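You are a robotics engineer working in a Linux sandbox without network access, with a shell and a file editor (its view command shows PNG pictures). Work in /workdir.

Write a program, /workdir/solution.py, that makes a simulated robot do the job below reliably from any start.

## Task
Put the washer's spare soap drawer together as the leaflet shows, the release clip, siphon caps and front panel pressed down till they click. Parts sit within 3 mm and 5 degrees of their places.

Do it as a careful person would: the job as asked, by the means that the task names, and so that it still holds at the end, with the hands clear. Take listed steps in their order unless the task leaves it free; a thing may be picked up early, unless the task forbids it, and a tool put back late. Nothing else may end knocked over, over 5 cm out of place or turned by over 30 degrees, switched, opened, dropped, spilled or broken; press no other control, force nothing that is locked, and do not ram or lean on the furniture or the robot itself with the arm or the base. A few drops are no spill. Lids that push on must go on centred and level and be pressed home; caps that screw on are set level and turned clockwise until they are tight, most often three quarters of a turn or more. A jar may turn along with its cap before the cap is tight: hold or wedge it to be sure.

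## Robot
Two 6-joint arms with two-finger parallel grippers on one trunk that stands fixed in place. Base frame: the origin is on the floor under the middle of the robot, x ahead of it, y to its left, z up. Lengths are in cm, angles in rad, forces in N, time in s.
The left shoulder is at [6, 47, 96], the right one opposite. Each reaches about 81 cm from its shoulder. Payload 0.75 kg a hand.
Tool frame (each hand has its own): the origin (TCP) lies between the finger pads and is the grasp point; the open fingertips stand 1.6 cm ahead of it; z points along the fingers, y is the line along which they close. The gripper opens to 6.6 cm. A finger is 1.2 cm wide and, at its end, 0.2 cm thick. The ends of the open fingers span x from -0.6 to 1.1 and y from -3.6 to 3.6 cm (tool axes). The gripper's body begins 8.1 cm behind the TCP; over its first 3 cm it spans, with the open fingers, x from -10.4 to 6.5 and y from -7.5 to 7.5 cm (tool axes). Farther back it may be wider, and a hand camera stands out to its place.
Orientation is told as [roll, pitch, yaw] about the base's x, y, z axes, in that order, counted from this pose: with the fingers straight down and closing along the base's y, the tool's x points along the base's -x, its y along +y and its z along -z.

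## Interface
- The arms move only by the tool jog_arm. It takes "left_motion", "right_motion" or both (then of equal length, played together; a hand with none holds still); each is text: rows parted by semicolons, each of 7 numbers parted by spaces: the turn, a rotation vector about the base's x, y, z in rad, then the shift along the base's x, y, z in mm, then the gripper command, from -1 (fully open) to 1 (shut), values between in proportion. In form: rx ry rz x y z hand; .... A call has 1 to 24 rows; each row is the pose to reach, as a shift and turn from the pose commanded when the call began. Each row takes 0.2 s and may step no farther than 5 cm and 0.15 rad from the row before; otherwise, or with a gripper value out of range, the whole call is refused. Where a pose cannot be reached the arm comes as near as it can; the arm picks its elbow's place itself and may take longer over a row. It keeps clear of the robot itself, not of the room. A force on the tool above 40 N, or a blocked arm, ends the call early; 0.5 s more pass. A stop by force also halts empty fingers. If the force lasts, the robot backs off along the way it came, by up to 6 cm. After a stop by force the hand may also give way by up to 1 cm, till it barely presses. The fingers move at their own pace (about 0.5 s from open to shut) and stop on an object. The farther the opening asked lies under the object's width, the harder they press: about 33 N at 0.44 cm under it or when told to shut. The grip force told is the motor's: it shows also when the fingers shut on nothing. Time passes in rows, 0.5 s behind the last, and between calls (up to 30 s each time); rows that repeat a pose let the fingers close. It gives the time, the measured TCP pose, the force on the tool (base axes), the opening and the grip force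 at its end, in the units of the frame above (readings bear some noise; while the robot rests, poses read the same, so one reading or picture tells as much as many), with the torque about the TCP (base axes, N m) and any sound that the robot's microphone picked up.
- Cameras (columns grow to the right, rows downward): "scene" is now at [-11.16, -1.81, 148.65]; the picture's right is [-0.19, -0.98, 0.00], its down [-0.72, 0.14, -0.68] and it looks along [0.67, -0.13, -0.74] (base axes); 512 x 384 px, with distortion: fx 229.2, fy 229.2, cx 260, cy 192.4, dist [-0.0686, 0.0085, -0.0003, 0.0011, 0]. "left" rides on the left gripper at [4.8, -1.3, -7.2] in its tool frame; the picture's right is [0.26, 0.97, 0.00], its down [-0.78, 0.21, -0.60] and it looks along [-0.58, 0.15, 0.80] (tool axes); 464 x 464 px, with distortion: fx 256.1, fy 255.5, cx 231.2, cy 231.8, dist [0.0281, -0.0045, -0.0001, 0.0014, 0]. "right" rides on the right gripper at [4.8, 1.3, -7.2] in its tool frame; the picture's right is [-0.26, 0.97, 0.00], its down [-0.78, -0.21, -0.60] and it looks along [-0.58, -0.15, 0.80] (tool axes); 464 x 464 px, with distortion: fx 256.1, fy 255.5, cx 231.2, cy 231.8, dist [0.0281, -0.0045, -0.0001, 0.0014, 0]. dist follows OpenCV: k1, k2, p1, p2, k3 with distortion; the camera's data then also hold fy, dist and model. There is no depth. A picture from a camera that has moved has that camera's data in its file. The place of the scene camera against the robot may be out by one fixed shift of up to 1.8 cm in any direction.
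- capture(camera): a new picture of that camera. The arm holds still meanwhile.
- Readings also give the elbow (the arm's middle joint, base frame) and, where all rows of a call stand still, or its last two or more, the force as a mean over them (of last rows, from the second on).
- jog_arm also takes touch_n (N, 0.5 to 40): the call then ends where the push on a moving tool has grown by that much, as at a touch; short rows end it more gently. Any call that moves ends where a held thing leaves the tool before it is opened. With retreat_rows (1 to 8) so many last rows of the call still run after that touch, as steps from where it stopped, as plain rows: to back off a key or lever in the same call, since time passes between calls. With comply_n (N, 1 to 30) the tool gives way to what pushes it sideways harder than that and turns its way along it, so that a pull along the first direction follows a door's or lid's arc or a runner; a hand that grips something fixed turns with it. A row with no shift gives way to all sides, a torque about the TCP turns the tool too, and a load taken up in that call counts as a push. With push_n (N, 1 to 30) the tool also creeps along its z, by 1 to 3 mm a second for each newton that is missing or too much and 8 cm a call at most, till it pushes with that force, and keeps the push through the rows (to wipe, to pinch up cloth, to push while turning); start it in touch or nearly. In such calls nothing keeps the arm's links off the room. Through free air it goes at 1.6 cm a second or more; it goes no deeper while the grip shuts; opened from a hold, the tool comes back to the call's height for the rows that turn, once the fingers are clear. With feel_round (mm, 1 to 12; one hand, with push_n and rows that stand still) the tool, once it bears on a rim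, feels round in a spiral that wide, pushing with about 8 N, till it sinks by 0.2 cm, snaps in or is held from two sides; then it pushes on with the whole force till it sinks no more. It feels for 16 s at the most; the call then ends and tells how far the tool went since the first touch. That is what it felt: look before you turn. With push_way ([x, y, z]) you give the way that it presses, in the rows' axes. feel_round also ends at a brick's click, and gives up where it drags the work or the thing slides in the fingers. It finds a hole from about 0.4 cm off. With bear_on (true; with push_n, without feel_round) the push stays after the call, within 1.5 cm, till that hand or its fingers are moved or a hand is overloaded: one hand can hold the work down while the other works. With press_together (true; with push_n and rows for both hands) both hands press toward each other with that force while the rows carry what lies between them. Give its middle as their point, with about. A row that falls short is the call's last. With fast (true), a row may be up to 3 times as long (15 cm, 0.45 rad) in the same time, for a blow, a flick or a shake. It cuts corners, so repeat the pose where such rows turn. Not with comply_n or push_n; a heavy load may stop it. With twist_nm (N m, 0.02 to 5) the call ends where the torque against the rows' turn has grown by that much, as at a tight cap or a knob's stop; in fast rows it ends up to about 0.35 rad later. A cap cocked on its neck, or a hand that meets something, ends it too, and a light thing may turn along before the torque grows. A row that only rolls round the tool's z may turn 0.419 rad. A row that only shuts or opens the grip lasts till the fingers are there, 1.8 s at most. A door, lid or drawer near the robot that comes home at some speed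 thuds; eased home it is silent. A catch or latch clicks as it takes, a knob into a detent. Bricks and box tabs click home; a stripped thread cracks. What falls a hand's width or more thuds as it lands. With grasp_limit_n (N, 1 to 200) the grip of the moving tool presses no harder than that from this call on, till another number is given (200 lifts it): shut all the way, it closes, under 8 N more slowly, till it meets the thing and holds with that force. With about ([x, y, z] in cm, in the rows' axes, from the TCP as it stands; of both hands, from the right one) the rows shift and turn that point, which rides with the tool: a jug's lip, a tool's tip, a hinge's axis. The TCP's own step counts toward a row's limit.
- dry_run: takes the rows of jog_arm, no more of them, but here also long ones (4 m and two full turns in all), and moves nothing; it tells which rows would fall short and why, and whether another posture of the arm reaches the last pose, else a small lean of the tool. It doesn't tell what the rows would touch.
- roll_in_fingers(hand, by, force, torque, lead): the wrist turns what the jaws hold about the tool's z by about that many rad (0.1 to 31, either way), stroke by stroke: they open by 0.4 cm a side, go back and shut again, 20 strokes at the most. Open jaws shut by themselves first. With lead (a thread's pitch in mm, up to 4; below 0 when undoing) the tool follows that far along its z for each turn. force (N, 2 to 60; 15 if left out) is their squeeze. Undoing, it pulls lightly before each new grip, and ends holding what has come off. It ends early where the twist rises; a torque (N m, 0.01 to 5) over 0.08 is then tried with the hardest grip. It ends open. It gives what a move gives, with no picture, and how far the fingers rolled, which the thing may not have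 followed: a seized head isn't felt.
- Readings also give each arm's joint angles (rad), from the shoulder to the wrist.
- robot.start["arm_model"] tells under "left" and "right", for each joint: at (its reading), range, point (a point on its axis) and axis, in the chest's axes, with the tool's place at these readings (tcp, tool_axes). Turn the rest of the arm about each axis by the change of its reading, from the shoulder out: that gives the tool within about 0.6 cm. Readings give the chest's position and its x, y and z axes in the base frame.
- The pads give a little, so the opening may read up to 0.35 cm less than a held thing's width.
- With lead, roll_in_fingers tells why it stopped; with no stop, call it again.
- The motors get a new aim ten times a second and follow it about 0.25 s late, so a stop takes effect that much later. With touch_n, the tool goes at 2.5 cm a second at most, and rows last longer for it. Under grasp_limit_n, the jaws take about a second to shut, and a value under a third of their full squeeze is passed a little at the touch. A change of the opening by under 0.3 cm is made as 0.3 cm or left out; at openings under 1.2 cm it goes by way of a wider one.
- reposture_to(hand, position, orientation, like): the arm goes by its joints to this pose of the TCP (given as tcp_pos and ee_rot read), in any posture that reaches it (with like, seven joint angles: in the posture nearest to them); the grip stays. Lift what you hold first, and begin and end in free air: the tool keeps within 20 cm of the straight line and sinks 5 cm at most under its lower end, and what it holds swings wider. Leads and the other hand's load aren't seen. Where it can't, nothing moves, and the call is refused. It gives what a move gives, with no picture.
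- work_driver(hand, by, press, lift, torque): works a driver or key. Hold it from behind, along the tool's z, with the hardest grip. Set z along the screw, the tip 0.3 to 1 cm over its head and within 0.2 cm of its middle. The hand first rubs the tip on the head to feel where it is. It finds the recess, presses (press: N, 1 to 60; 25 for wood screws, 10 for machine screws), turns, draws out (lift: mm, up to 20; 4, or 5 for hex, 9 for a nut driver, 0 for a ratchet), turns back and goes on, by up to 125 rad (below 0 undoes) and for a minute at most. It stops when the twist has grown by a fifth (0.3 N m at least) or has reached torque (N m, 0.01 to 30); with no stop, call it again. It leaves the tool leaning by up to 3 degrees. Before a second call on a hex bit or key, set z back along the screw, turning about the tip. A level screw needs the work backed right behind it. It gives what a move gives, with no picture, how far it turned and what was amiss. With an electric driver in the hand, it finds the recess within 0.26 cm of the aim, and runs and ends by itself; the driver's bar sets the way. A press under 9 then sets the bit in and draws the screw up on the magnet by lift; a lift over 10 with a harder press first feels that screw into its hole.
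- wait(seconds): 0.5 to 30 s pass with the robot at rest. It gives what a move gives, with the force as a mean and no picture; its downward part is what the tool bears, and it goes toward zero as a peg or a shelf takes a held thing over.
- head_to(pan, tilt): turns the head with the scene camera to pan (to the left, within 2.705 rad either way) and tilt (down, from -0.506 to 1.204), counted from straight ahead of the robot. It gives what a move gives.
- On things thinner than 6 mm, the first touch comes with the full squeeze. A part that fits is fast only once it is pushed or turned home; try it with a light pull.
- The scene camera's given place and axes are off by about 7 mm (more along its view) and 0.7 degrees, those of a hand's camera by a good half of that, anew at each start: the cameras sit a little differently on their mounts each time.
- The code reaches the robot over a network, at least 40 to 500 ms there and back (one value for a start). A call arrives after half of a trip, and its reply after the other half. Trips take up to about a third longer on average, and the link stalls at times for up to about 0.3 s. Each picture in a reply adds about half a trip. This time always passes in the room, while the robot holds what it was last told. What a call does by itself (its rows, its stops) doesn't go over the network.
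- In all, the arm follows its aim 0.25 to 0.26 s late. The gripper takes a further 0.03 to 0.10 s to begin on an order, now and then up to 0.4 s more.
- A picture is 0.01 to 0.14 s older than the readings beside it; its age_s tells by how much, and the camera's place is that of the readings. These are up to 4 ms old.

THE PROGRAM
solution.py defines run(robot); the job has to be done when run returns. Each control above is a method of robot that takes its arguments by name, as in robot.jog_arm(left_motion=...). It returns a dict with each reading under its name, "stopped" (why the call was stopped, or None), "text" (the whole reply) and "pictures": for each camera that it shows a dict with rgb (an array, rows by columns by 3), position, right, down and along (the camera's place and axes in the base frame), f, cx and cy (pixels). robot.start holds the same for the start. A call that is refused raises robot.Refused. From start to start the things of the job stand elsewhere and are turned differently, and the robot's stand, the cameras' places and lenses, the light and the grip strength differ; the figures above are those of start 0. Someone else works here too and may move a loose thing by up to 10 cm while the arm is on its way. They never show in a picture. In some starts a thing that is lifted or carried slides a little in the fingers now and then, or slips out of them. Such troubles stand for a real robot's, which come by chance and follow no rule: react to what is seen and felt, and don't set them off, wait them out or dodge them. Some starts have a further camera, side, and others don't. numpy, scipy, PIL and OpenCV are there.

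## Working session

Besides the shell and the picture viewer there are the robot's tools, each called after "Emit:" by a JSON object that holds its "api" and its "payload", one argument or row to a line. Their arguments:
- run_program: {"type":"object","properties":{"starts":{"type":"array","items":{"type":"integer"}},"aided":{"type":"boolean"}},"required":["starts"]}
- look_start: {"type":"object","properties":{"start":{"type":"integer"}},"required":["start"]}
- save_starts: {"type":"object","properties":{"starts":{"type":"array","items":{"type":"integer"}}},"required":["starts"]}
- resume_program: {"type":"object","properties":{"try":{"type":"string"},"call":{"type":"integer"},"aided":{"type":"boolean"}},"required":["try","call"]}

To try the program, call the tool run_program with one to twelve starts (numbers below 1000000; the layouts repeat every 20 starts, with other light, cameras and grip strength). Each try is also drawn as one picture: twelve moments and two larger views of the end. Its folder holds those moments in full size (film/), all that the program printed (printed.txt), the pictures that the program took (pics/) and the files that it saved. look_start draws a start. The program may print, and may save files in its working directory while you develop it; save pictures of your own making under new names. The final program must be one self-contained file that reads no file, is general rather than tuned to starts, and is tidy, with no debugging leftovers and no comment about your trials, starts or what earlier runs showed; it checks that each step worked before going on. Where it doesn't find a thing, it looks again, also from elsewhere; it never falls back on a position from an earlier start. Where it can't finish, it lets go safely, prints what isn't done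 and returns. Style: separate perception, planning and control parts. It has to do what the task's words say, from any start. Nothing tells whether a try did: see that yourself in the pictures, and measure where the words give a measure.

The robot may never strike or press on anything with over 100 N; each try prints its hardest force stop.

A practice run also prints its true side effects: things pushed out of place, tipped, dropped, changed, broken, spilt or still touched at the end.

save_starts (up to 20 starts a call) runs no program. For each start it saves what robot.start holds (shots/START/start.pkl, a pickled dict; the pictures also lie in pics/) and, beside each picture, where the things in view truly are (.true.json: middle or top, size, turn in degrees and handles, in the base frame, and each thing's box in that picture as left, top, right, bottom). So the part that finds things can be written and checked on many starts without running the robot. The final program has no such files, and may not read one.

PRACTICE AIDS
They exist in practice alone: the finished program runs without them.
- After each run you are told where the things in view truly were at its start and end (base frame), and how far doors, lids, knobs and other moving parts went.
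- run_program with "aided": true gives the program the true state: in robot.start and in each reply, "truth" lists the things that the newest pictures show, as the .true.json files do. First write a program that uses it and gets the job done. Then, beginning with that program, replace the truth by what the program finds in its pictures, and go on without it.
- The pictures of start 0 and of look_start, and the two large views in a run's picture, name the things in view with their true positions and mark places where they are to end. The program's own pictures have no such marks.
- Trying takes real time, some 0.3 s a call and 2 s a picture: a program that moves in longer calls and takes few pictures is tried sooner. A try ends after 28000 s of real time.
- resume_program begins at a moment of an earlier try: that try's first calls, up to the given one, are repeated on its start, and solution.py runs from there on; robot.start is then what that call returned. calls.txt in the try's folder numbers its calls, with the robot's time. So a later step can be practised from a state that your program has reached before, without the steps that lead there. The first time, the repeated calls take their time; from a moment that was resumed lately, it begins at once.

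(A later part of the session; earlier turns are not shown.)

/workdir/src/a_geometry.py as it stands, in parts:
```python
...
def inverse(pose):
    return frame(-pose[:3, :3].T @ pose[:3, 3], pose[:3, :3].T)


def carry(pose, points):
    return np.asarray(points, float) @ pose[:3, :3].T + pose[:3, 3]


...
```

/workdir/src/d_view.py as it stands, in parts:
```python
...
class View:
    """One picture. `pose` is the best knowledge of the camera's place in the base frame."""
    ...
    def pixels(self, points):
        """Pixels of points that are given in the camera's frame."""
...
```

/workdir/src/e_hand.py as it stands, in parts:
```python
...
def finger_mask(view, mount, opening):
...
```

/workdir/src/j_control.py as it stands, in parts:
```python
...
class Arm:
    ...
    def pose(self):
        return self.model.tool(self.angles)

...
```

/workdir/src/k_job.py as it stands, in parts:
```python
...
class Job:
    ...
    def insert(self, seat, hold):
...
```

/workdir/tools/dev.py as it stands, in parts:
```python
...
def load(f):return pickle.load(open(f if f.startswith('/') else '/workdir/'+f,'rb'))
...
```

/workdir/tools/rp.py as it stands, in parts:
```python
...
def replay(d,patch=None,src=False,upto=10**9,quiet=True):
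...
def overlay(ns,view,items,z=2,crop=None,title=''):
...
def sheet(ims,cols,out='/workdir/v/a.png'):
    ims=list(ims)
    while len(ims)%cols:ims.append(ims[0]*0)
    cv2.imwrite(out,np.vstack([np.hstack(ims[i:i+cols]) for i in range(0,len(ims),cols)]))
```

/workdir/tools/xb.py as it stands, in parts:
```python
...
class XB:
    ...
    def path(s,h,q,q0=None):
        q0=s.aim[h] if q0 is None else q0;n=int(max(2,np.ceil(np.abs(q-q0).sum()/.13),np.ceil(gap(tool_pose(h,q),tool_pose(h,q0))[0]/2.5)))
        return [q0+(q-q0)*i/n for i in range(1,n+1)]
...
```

View /workdir/v/a.png

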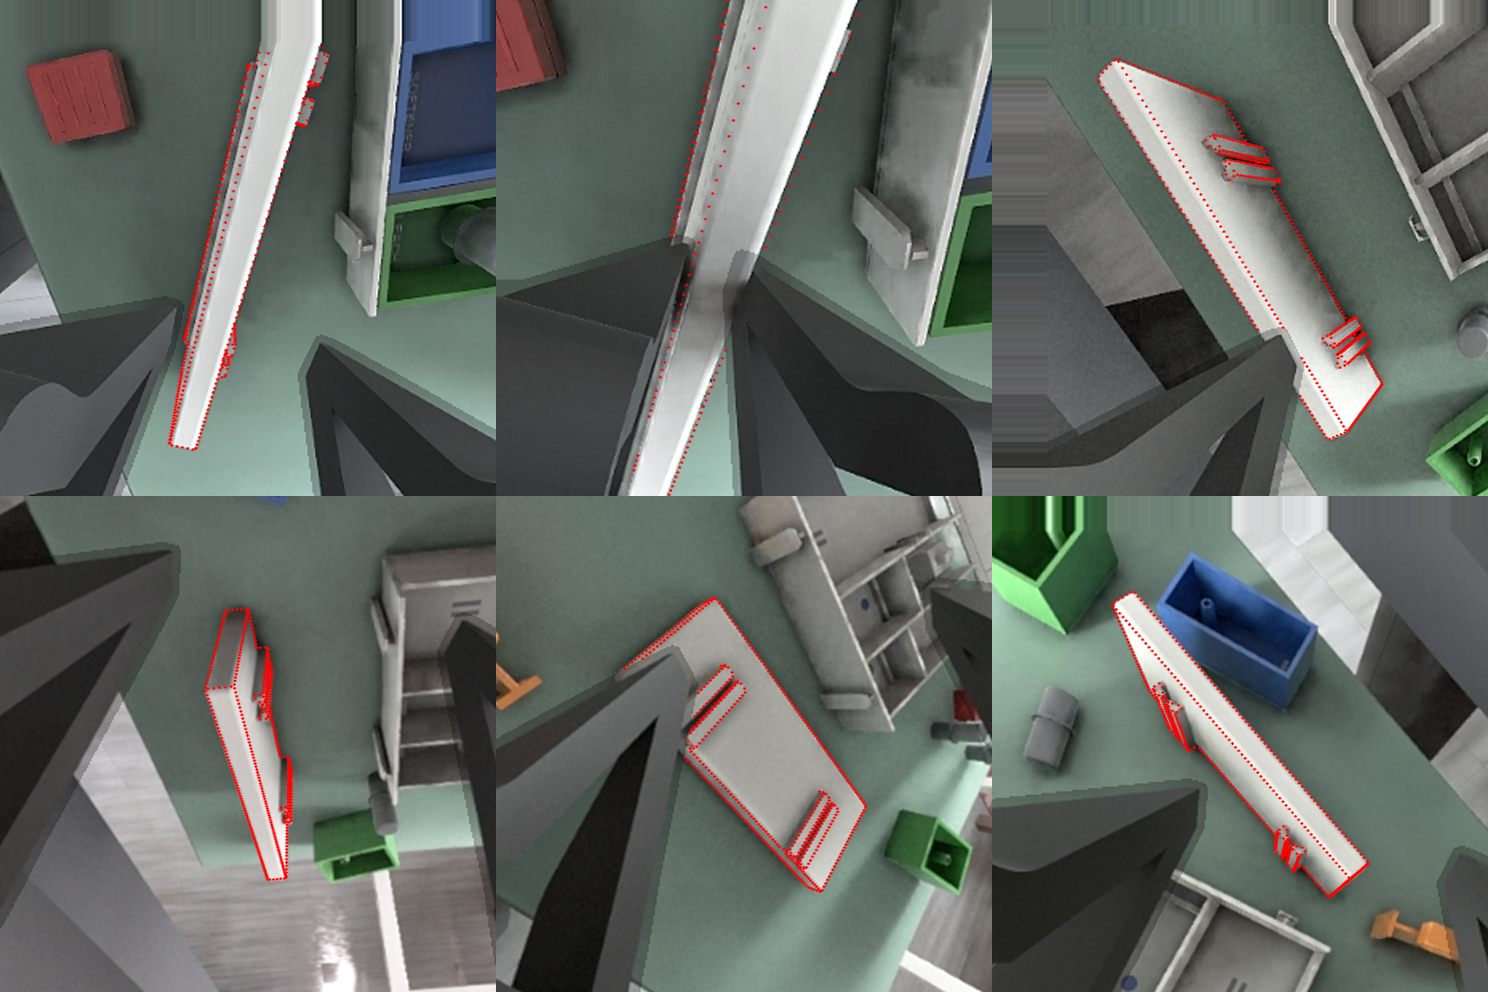

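```bash
cd /workdir; cat > /tmp/t8.py <<'E'
exec(open('/workdir/tools/sv.py').read())
def mk(d):
    v=View.__new__(View);v.__dict__=d;return v
D,P,N=load('/tmp/pan.pkl');N=[mk(d) for d in N];ims=[]
for v in (N[0],N[2],N[-2],N[-1],mk(D[-2]),mk(D[3])):
    m=inverse(v.tool)@v.pose;v.blocked=finger_mask(v,m,v.opening);im=overlay(v,[],1,None,f'{v.side} {v.opening}')
    for col,(x,z,y0,y1) in zip([(0,0,255),(0,255,0),(255,0,0)],[(2,-4.3,.7,5),(1.5,-3.6,.7,5),(2.5,-4.7,.7,5)]):
        for s in(-1,1):
            pts=np.array([(x,s*(y+v.opening/2),z) for y in np.arange(y0,y1,.5)])
            for u in v.pixels(carry(inverse(m),pts)):cv2.circle(im,tuple(u.astype(int)),2,col,-1)
    ims.append(im)
cv2.imwrite('v/a.png',np.vstack([np.hstack(ims[:3]),np.hstack(ims[3:])]))
E
python3 /tmp/t8.py
```

```text
(no output)
```

View /workdir/v/a.png

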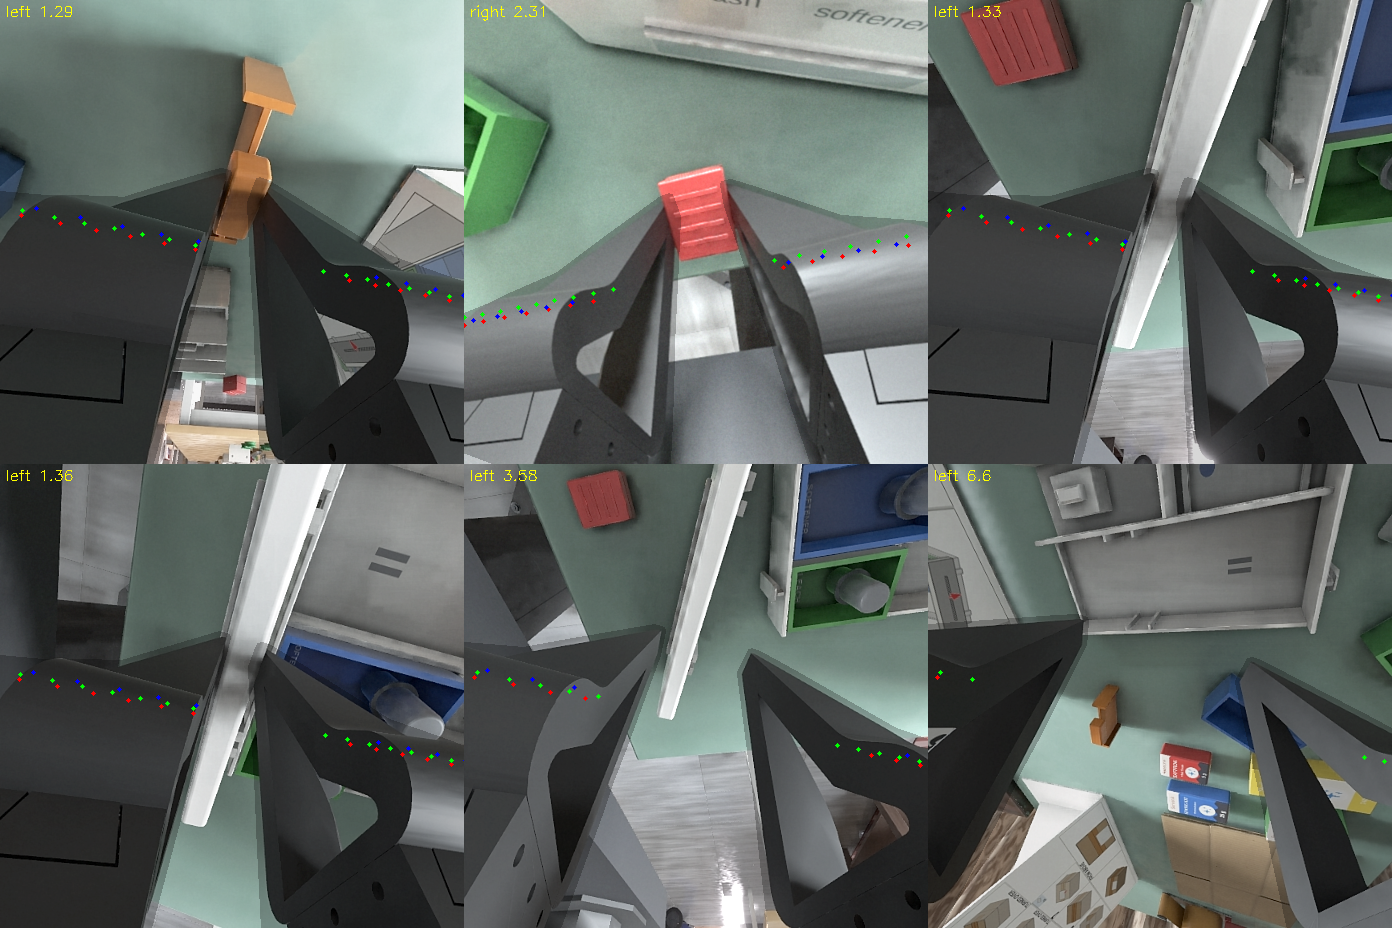

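```bash
cd /workdir; cat > /tmp/r1.py <<'E'
import sys;sys.path.insert(0,'/workdir/tools');from rp import *
L=[]
def patch(ns):
    E=ns['Eyes'];t=E.seating
    def th(s,part,seat,views):
        r=t(s,part,seat,views);H=s.world.body.pose@seat.pose
        if r is not None:L.append((part.kind,views[0],H@r,H,s.world.body.pose,ns['job'].link.reply.get('truth'),ns['fake'].log[ns['fake'].i][2]['truth']))
        return r
    E.seating=th
    A=ns['Arm'];r=A.rise
    def rise(s,h):
        a=s.pose;r(s,h);print('rise',(s.pose-a)[:3,3]-[0,0,h],end=' ')
    A.rise=rise
ns=replay('015_start3',patch)
sheet([overlay(ns,x[1],[(x[0].shape,x[k])],2,(250,)) for k in(2,3) for x in L[1:4]],3)
T=L[1][6];T=T['things'] if isinstance(T,dict) else T
print([(t['name'],t['centre'],t['tilt']) for t in T if 'soft' in t['name']])
E
python3 /tmp/r1.py
```

```text
rise [-0.05  0.14 -0.24] rise [-0.02  0.11 -0.34] rise [-0.14 -0.12 -0.38] rise [-0.02  0.14  0.42] rise [-0.02 -0.06  1.07] rise [ 0.16 -0.02  1.91] rise [ 0.34 -0.1   2.78] rise [ 0.24 -0.16  3.52] rise [0.25 0.01 4.5 ] rise [ 0.3  -0.03  4.29] rise [ 0.21 -0.11  4.23] rise [0.56 0.11 4.46] rise [ 0.14 -0.03  3.82] rise [-0.23  0.16  0.37] rise [-0.11  0.11  0.27] rise [0.01 0.18 0.59] rise [0.04 0.22 0.45] rise [0.23 0.09 3.76] rise [ 0.21 -0.    4.13] [('softener insert', [43.9, 6.1, 76.9], 0)]
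```

View /workdir/v/a.png

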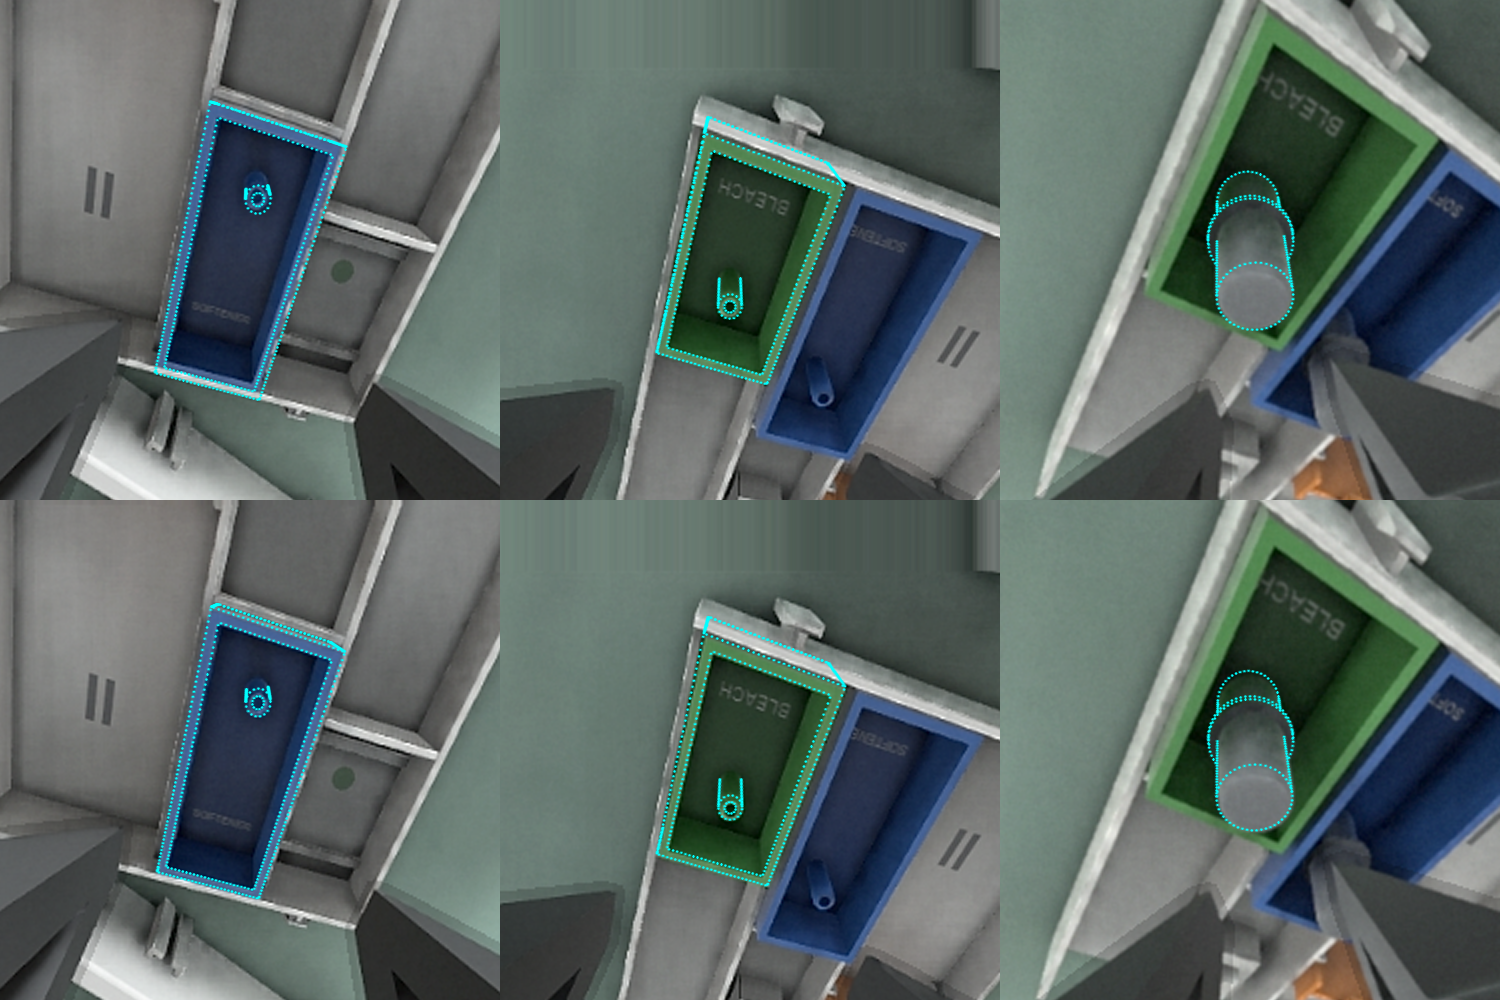

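```bash
cd /workdir && ls && wc -l src/*.py && cat tools/mk.sh tools/rec.py
```

```text
pics
runs
shots
solution.py
src
start0
tools
v
   76 src/a_geometry.py
   93 src/b_shape.py
  144 src/c_parts.py
  123 src/d_view.py
   48 src/e_hand.py
  122 src/f_arm.py
  221 src/g_find.py
  141 src/h_eyes.py
  330 src/i_plan.py
  162 src/j_control.py
  215 src/k_job.py
 1675 total
cd /workdir; cat src/*.py "$@" tools/rec.py > solution.py; python3 -c "import ast;ast.parse(open('solution.py').read())"


# ---- development only: records every call and reply
import pickle as _pickle, time as _time, traceback as _tb
np.set_printoptions(precision=2, suppress=True, linewidth=200)
class _Rec:
    def __init__(s, robot):
        s._r = robot; s.start = robot.start; s.Refused = robot.Refused; s.log = [("start", {}, robot.start)]
    def __getattr__(s, name):
        def call(**k):
            try:
                o = getattr(s._r, name)(**k)
            except s.Refused as e:
                s.log.append((name, k, str(e))); raise
            s.log.append((name, k, o)); return o
        return call
_run = run
def run(robot):
    r = _Rec(robot); t = _time.process_time()
    try:
        _run(r)
    except Exception:
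        print(_tb.format_exc()[-1500:])
    finally:
        _pickle.dump(r.log, open("rec.pkl", "wb"))
        print("calls", len(r.log), "pics", sum(n == "capture" for n, _, _ in r.log), "cpu %.0f" % (_time.process_time() - t))
```

```bash
cd /workdir && cat src/a_geometry.py src/b_shape.py src/c_parts.py
```

```text
import copy
import functools
import itertools

import cv2
import numpy as np
from scipy import ndimage
from scipy.spatial.transform import Rotation


# ======================================================================================
# Rigid motions: 4 x 4 matrices, lengths in cm
# ======================================================================================

X, Y, Z = np.eye(3)


def frame(place=(0, 0, 0), axes=None):
    pose = np.eye(4)
    pose[:3, 3] = place
    if axes is not None:
        pose[:3, :3] = axes
    return pose


def turn(vector, place=(0, 0, 0)):
    """The pose turned by a rotation vector and standing at a place."""
    return frame(place, cv2.Rodrigues(np.asarray(vector, float))[0])


def inverse(pose):
    return frame(-pose[:3, :3].T @ pose[:3, 3], pose[:3, :3].T)


def carry(pose, points):
    return np.asarray(points, float) @ pose[:3, :3].T + pose[:3, 3]


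def turn_of(pose):
    return Rotation.from_matrix(pose[:3, :3]).as_rotvec()


def gap(a, b):
    """Distance and angle between two poses."""
    return np.linalg.norm(a[:3, 3] - b[:3, 3]), np.linalg.norm(turn_of(inverse(a) @ b))


def between(a, b, share):
    """The pose that share of the straight way from a to b."""
    return frame(a[:3, 3] + share * (b - a)[:3, 3], turn(share * turn_of(b @ inverse(a)))[:3, :3] @ a[:3, :3])


def box_skin(span, spacing):
    """Points on the faces of the box (x0, x1, y0, y1, z0, z1)."""
    ends = np.reshape(span, (3, 2))
    ticks = [np.linspace(low, high, int(np.ceil((high - low) / spacing)) + 1) for low, high in ends]
    points = np.array(list(itertools.product(*ticks)))
    return points[np.isclose(points[:, :, None], ends).any(axis=(1, 2))]


def shifted(pose, by):
    return frame(by) @ pose


def heading(vector):
    return np.arctan2(vector[1], vector[0])


def wrap(angle):
    return (angle + np.pi) % (2 * np.pi) - np.pi


def unit(vectors):
    return vectors / np.maximum(np.linalg.norm(vectors, axis=-1, keepdims=True), 1e-12)


# ======================================================================================
# Shapes: unions of boxes and upright cylinders, with the edges that a camera can see
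# ======================================================================================

class Shape:
    """boxes: (x0, x1, y0, y1, z0, z1); rods: (x, y, radius, z0, z1);
    rings: circles drawn on a face, (x, y, radius, z); lines: further edges, (from, to)."""

    def __init__(self, boxes=(), rods=(), rings=(), lines=(), step=0.25, pale_tops=False):
        spans = np.sort(np.array(boxes, float).reshape(-1, 3, 2), axis=2)
        self.low, self.high = spans[:, :, 0], spans[:, :, 1]
        self.rods = np.array(rods, float).reshape(-1, 5)
        self.step = step
        rims = [(x, y, r, z) for x, y, r, z0, z1 in self.rods for z in (z0, z1)]
        found = [edge for box in zip(self.low, self.high) for edge in self._box_edges(*box, pale_tops)]
        found += [self._circle(*circle) for circle in rims + list(rings)]
        found += [self._line(*np.array(line, float)) for line in lines]
        self.points, self.tangents, self.pale = (np.concatenate(column) for column in zip(*found))
        self.span = np.c_[self.points.min(axis=0), self.points.max(axis=0)]
        self.middle = self.span.mean(axis=1)

    def _line(self, start, end, pale=(0, 0, 0)):
        count = max(1, int(np.linalg.norm(end - start) / self.step))
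        points = start + np.outer((np.arange(count) + 0.5) / count, end - start)
        return points, np.tile(unit(end - start), (count, 1)), np.tile(pale, (count, 1))

    def _circle(self, x, y, radius, z):
        angles = np.linspace(0, 2 * np.pi, max(12, int(2 * np.pi * radius / self.step)), endpoint=False)
        out = np.c_[np.cos(angles), np.sin(angles), 0 * angles]
        return (x, y, z) + radius * out, np.cross(Z, out), 0 * out

    def _box_edges(self, low, high, pale_tops):
        """The stretches of a box's edges that are outer edges of the whole shape."""
        for along, side_a, side_b in itertools.product(range(3), (-1, 1), (-1, 1)):
            a, b = [axis for axis in range(3) if axis != along]
            out_a, out_b = side_a * np.eye(3)[a], side_b * np.eye(3)[b]
            start = np.where(out_a + out_b > 0, high, low)
            end = np.where(np.arange(3) == along, high, start)
            edge = self._line(start, end, -out_a if pale_tops and out_b[2] > 0 else (0, 0, 0))
            probes = (out_a + out_b, out_a - out_b, out_b - out_a)
            free = np.all([self.distance(edge[0] + 0.02 * probe) > 0 for probe in probes], axis=0)
            yield tuple(column[free] for column in edge)

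    def distance(self, points):
        """Distance of points from the solid; below zero inside."""
        beyond = np.maximum(self.low - points[:, None], points[:, None] - self.high)
        each = [np.linalg.norm(np.maximum(beyond, 0), axis=2) + np.minimum(beyond.max(axis=2), 0)]
        for x, y, radius, z0, z1 in self.rods:
            beyond = np.c_[np.hypot(points[:, 0] - x, points[:, 1] - y) - radius,
                           np.maximum(z0 - points[:, 2], points[:, 2] - z1)]
            each.append(np.linalg.norm(np.maximum(beyond, 0), axis=1) + np.minimum(beyond.max(axis=1), 0))
        return np.column_stack(each).min(axis=1)

    def clearance(self, points, most):
        """The least distance of the points from the solid, told up to most."""
        near = np.all((points > self.span[:, 0] - most) & (points < self.span[:, 1] + most), axis=1)
        return min(most, self.distance(points[near]).min()) if near.any() else most

    def hides(self, points, eye, slack=0.02):
        """Whether the solid, shrunk by slack, lies between the eye and each point."""
        rays = points - eye
        rays[np.abs(rays) < 1e-9] = 1e-9
        ends = [(side - eye) / rays[:, None] for side in (self.low + slack, self.high - slack)]
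        enter, leave = np.minimum(*ends).max(axis=2), np.maximum(*ends).min(axis=2)
        hidden = ((enter < leave) & (enter < 1) & (leave > 0)).any(axis=1)
        for x, y, radius, z0, z1 in self.rods:
            off = eye[:2] - (x, y)
            a, b = (rays[:, :2] ** 2).sum(axis=1), rays[:, :2] @ off
            root = np.sqrt(np.maximum(b * b - a * (off @ off - (radius - slack) ** 2), 0))
            ends = [(z - eye[2]) / rays[:, 2] for z in (z0 + slack, z1 - slack)]
            enter = np.maximum((-b - root) / a, np.minimum(*ends))
            leave = np.minimum((-b + root) / a, np.maximum(*ends))
            hidden |= (enter < leave) & (enter < 1) & (leave > 0)
        return hidden

    def edges(self, eye):
        """Edge points with tangents and the way to their pale side, rods' outlines included."""
        found = [(self.points, self.tangents, self.pale)]
        for x, y, radius, z0, z1 in self.rods:
            off = eye[:2] - (x, y)
            spread = np.arccos(min(1, radius / (np.linalg.norm(off) + 1e-9)))
            for angle in heading(off) + np.array([-spread, spread]):
                foot = np.array([x + radius * np.cos(angle), y + radius * np.sin(angle), z0])
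                found.append(self._line(foot, foot + (z1 - z0) * Z))
        return [np.concatenate(column) for column in zip(*found)]


def footprint_distance(shape, pose, points):
    """How far points (x, y) lie from the patch of table that a shape covers."""
    corners = carry(pose, list(itertools.product(*shape.span)))[:, :2]
    centre, size, angle = cv2.minAreaRect(corners.astype(np.float32))
    beyond = np.abs((points - centre) @ turn(Z * np.radians(angle))[:2, :2]) - np.array(size) / 2
    return np.linalg.norm(np.maximum(beyond, 0), axis=-1)


# ======================================================================================
# The kit. Each part's frame stands on its underside; x is to the drawer's right, y to its rear
# ======================================================================================

QUARTER = np.pi / 2
BOTH = (-1, 1)


class Kind:
    """A sort of part.
    twins: how many even turns about z leave it the same;
    rests: the turns that lay it on each face it can rest on, upright first;
    pinches: where the fingers may take it, as (point, closing axis, width, cost);
    presses: where it may be pressed home from above."""

    def __init__(self, colour, shape, twins, rests, pinches, presses=(), clicks=False):
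        self.colour, self.shape, self.pinches, self.clicks = colour, shape, pinches, clicks
        self.presses = np.array(presses, float)
        self.twins = np.array([turn(Z * 2 * np.pi * k / twins) for k in range(twins)])
        self.rests = [self.laid(turn(rest)) for rest in rests]
        self.skin = box_skin(shape.span, 0.8)

    def laid(self, pose):
        """The part turned like this, resting on z = 0 with its middle above the origin."""
        x, y, _ = carry(pose, self.shape.middle)
        return shifted(pose, (-x, -y, -carry(pose, self.shape.points)[:, 2].min()))

    def rested(self, pose, table):
        """The pose in which the part comes to rest when it is let go just above the table."""
        ups = [twin[:3, :3] @ rest[2, :3] for rest in self.rests for twin in self.twins]
        up = pose[:3, :3] @ max(ups, key=lambda up: up @ pose[2, :3])
        level = turn(unit(np.cross(up, Z)) * np.arccos(min(1, up[2]))) @ pose
        return shifted(self.laid(level), (*carry(pose, self.shape.middle)[:2], table))

    def stands_round(self, pose):
        """Whether turning the part on the spot makes no difference."""
        return len(self.twins) > 2 and abs(pose[2, 2]) > 0.9

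    def look_alikes(self, pose):
        """The other resting poses in which the part takes up about the same room."""
        about = turn(Z * heading(max(pose[:3, :2].T, key=lambda axis: -abs(axis[2]))))
        about[:3, 3] = (*carry(pose, self.shape.middle)[:2], carry(pose, self.shape.points)[:, 2].min())
        size = np.ptp(carry(inverse(about) @ pose, self.shape.points), axis=0)
        found = [pose]
        for rest, quarters in itertools.product(self.rests, range(4)):
            laid = turn(Z * quarters * QUARTER) @ rest
            if np.abs(np.ptp(carry(laid, self.shape.points), axis=0) - size).max() < 0.7 and not any(
                    self.gap(about @ laid, other)[1] < 0.5 for other in found):
                found.append(about @ laid)
        return found[1:]

    def gap(self, a, b):
        """How far the part's middle is shifted and the part is turned between two poses."""
        angle = min(gap(a @ twin, b)[1] for twin in self.twins)
        if len(self.twins) > 2:
            angle = np.arccos(np.clip(a[:3, 2] @ b[:3, 2], -1, 1))
        return np.linalg.norm(carry(a - b, self.shape.middle)), angle


def make_body():
    lanes = ((-8.5, -8.2), (-1.2, -0.9), (3.5, 3.8), (8.2, 8.5))
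    boxes = [(-8.5, 8.5, -9.65, -9.35, 0, 4.8), (-8.5, 8.5, -9.35, 10.35, 0, 0.4), (-8.2, -1.2, 10.05, 10.35, 0, 1.22),
             (-0.9, 3.5, -0.23, 0.07, 0, 3.6), (3.8, 8.2, -2.63, -2.33, 0, 3.6),
             (0.1, 2.5, 4.75, 7.95, 0, 2.6), (0.91, 1.69, 5.45, 7.25, 2.6, 3.4)]
    boxes += [(*lane, -9.35, 10.35, 0, 3.58) for lane in lanes]
    boxes += [(x, x + 0.4, y, y + 0.3, 0, 3.5) for x in (-8.2, -1.6) for y in (2.2, 4.2)]
    boxes += [(x, x + 4.4, y, y + 0.42, 0, 1.0) for x, y in ((-0.9, -8.45), (3.8, -8.45), (-0.9, -1.24), (3.8, -3.64))]
    for x in (-5.5, 5.5):
        boxes += [(x - 0.62, x + 0.62, -10.35, -10.05, 0, 4.05), (x - 0.42, x + 0.42, -10.35, -10.17, 4.05, 4.7),
                  (x - 0.18, x + 0.18, -10.05, -9.65, 0, 4.1)]
    marks = [((x, -5.65, 0.4), (x, -4.05, 0.4)) for x in (-5.245, -4.9, -4.56, -4.215)]
    shape = Shape(boxes, rings=[(1.3, -2.43, 0.48, 0.4), (6.0, -4.83, 0.48, 0.4)], lines=marks, pale_tops=True)
    pinches = [((np.mean(lane), y, 2.7), X, 0.3, 0.1 * np.hypot(np.mean(lane), y))
               for lane in lanes for y in (-6.5, -3.5, 0.8, 8.5)]
    pinches += [((x, -9.5, 4.0), Y, 0.3, 1.0) for x in (-3, 1.3)]
    return Kind("pale", shape, 1, [0 * X], pinches)


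def make_gate():
    boxes = [(-3.13, 3.13, -0.15, 0.15, 0, 4.15), (-1.57, 1.57, -0.69, 0.69, 4.2, 5.5)]
    boxes += [(side * 3.13, side * 3.45, -0.79, 0.79, 0, 4.15) for side in BOTH]
    pinches = [((0, 0, 4.85), Y, 1.4, 0), ((0, 0, 4.85), X, 3.2, 0.2)]
    return Kind("orange", Shape(boxes, step=0.15), 2, [0 * X, QUARTER * X, QUARTER * Y, np.pi * X], pinches, [(0, 0, 5.6)])


def make_clip():
    pinches = [((0, 0, 1.4), X, 2.4, 0), ((0, 0, 1.4), Y, 3.2, 0.2), ((0, 0, 1.1), Z, 2.2, 0.5)]
    ribs = [((-0.8, y + side * 0.08, 2.22), (0.8, y + side * 0.08, 2.22)) for y in (-0.9, -0.3, 0.3, 0.9) for side in BOTH]
    socket = [((side * 0.45, -0.95, 0), (side * 0.45, 0.95, 0)) for side in BOTH]
    socket += [((-0.45, side * 0.95, 0), (0.45, side * 0.95, 0)) for side in BOTH]
    shape = Shape([(-1.18, 1.18, -1.58, 1.58, 0, 2.2)], lines=ribs + socket, step=0.1)
    return Kind("red", shape, 2, [0 * X, QUARTER * X, QUARTER * Y, np.pi * X], pinches, [(0, 0, 2.2)], clicks=True)


def make_insert(colour, half, tube):
    boxes = [(-2.15, 2.15, -half, half, 0, 0.3)]
    boxes += [(side * 1.84, side * 2.15, -half, half, 0, 3.8) for side in BOTH]
    boxes += [(-1.84, 1.84, side * (half - 0.31), side * half, 0, 3.8) for side in BOTH]
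    shape = Shape(boxes, [(0, tube, 0.42, 0.1, 3.2)], [(0, tube, 0.2, 3.2)], step=0.15)
    pinches = [((0, y, 3.1), X, 4.3, 0.1 * abs(y)) for y in (0, 2 - half, half - 2)]
    pinches += [((0, side * (half - 0.15), 3.0), Y, 0.3, 0.8) for side in BOTH]
    pinches += [((0, 0, 1.9), X, 4.3, 0.5)] + [((side * 1.5, 0, 1.9), Z, 3.8, 1.0) for side in BOTH]
    rests = [0 * X, np.pi * X] + [side * QUARTER * axis for side in BOTH for axis in (X, Y)]
    presses = [(0, side * (half - 0.15), 3.8) for side in BOTH] + [(side * 2.0, 0, 3.8) for side in BOTH]
    return Kind(colour, shape, 1, rests, pinches, presses)


def make_cap():
    shape = Shape(rods=[(0, 0, 0.91, 0, 4.8), (0, 0, 1.15, 2.04, 2.2)], rings=[(0, 0, 0.58, 0)], step=0.12)
    pinches = [((0, 0, 3.9), X, 1.8, 0), ((0, 0, 3.1), X, 1.8, 0.3)]
    return Kind("pale", shape, 24, [0 * X, QUARTER * X, np.pi * X], pinches, [(0, 0, 4.8)], clicks=True)


def make_panel():
    boxes = [(-9.5, 9.5, -0.7, 0.45, 0, 7.2)]
    for x, side in itertools.product((-5.5, 5.5), BOTH):
        boxes += [(x + side * 0.23, x + side * 0.97, 0.95, 1.2, 0.1, 4.6), (x + side * 0.69, x + side * 0.97, 0.45, 0.95, 0.1, 4.6)]
    pinches = [((x, -0.13, 6.2), Y, 1.2, 0.15 * abs(x)) for x in (0, -3, 3)]
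    pinches += [((x, 1.1, 3.6), X, 1.95, 1.0) for x in (-5.5, 5.5)]
    return Kind("pale", Shape(boxes), 1, [0 * X, np.radians(95) * X], pinches,
                [(0, -0.13, 7.2), (-5.5, -0.13, 7.2), (5.5, -0.13, 7.2)], clicks=True)


BODY, GATE, CLIP, CAP, PANEL = make_body(), make_gate(), make_clip(), make_cap(), make_panel()
SOFTENER, BLEACH = make_insert("blue", 4.5, 2.35), make_insert("green", 3.3, 1.16)


class Seat:
    """A part's place in the body, and how far above it the part first meets its guides."""

    def __init__(self, name, kind, place, guided, needs=None):
        self.name, self.kind, self.pose, self.guided, self.needs = name, kind, frame(place), guided, needs


# The leaflet's steps, in its order.
SEATS = [Seat("detergent gate", GATE, (-4.7, 3.35, 0.4), 3.2),
         Seat("release clip", CLIP, (1.3, 6.35, 2.6), 0.9),
         Seat("softener insert", SOFTENER, (1.3, -4.8, 1.0), 3.8),
         Seat("bleach insert", BLEACH, (6.0, -6.0, 1.0), 3.8),
         Seat("softener's siphon cap", CAP, (1.3, -2.45, 1.5), 2.7, needs="softener insert"),
         Seat("bleach's siphon cap", CAP, (6.0, -4.84, 1.5), 2.7, needs="bleach insert"),
         Seat("front panel", PANEL, (0, -10.9, 0), 4.7)]
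```

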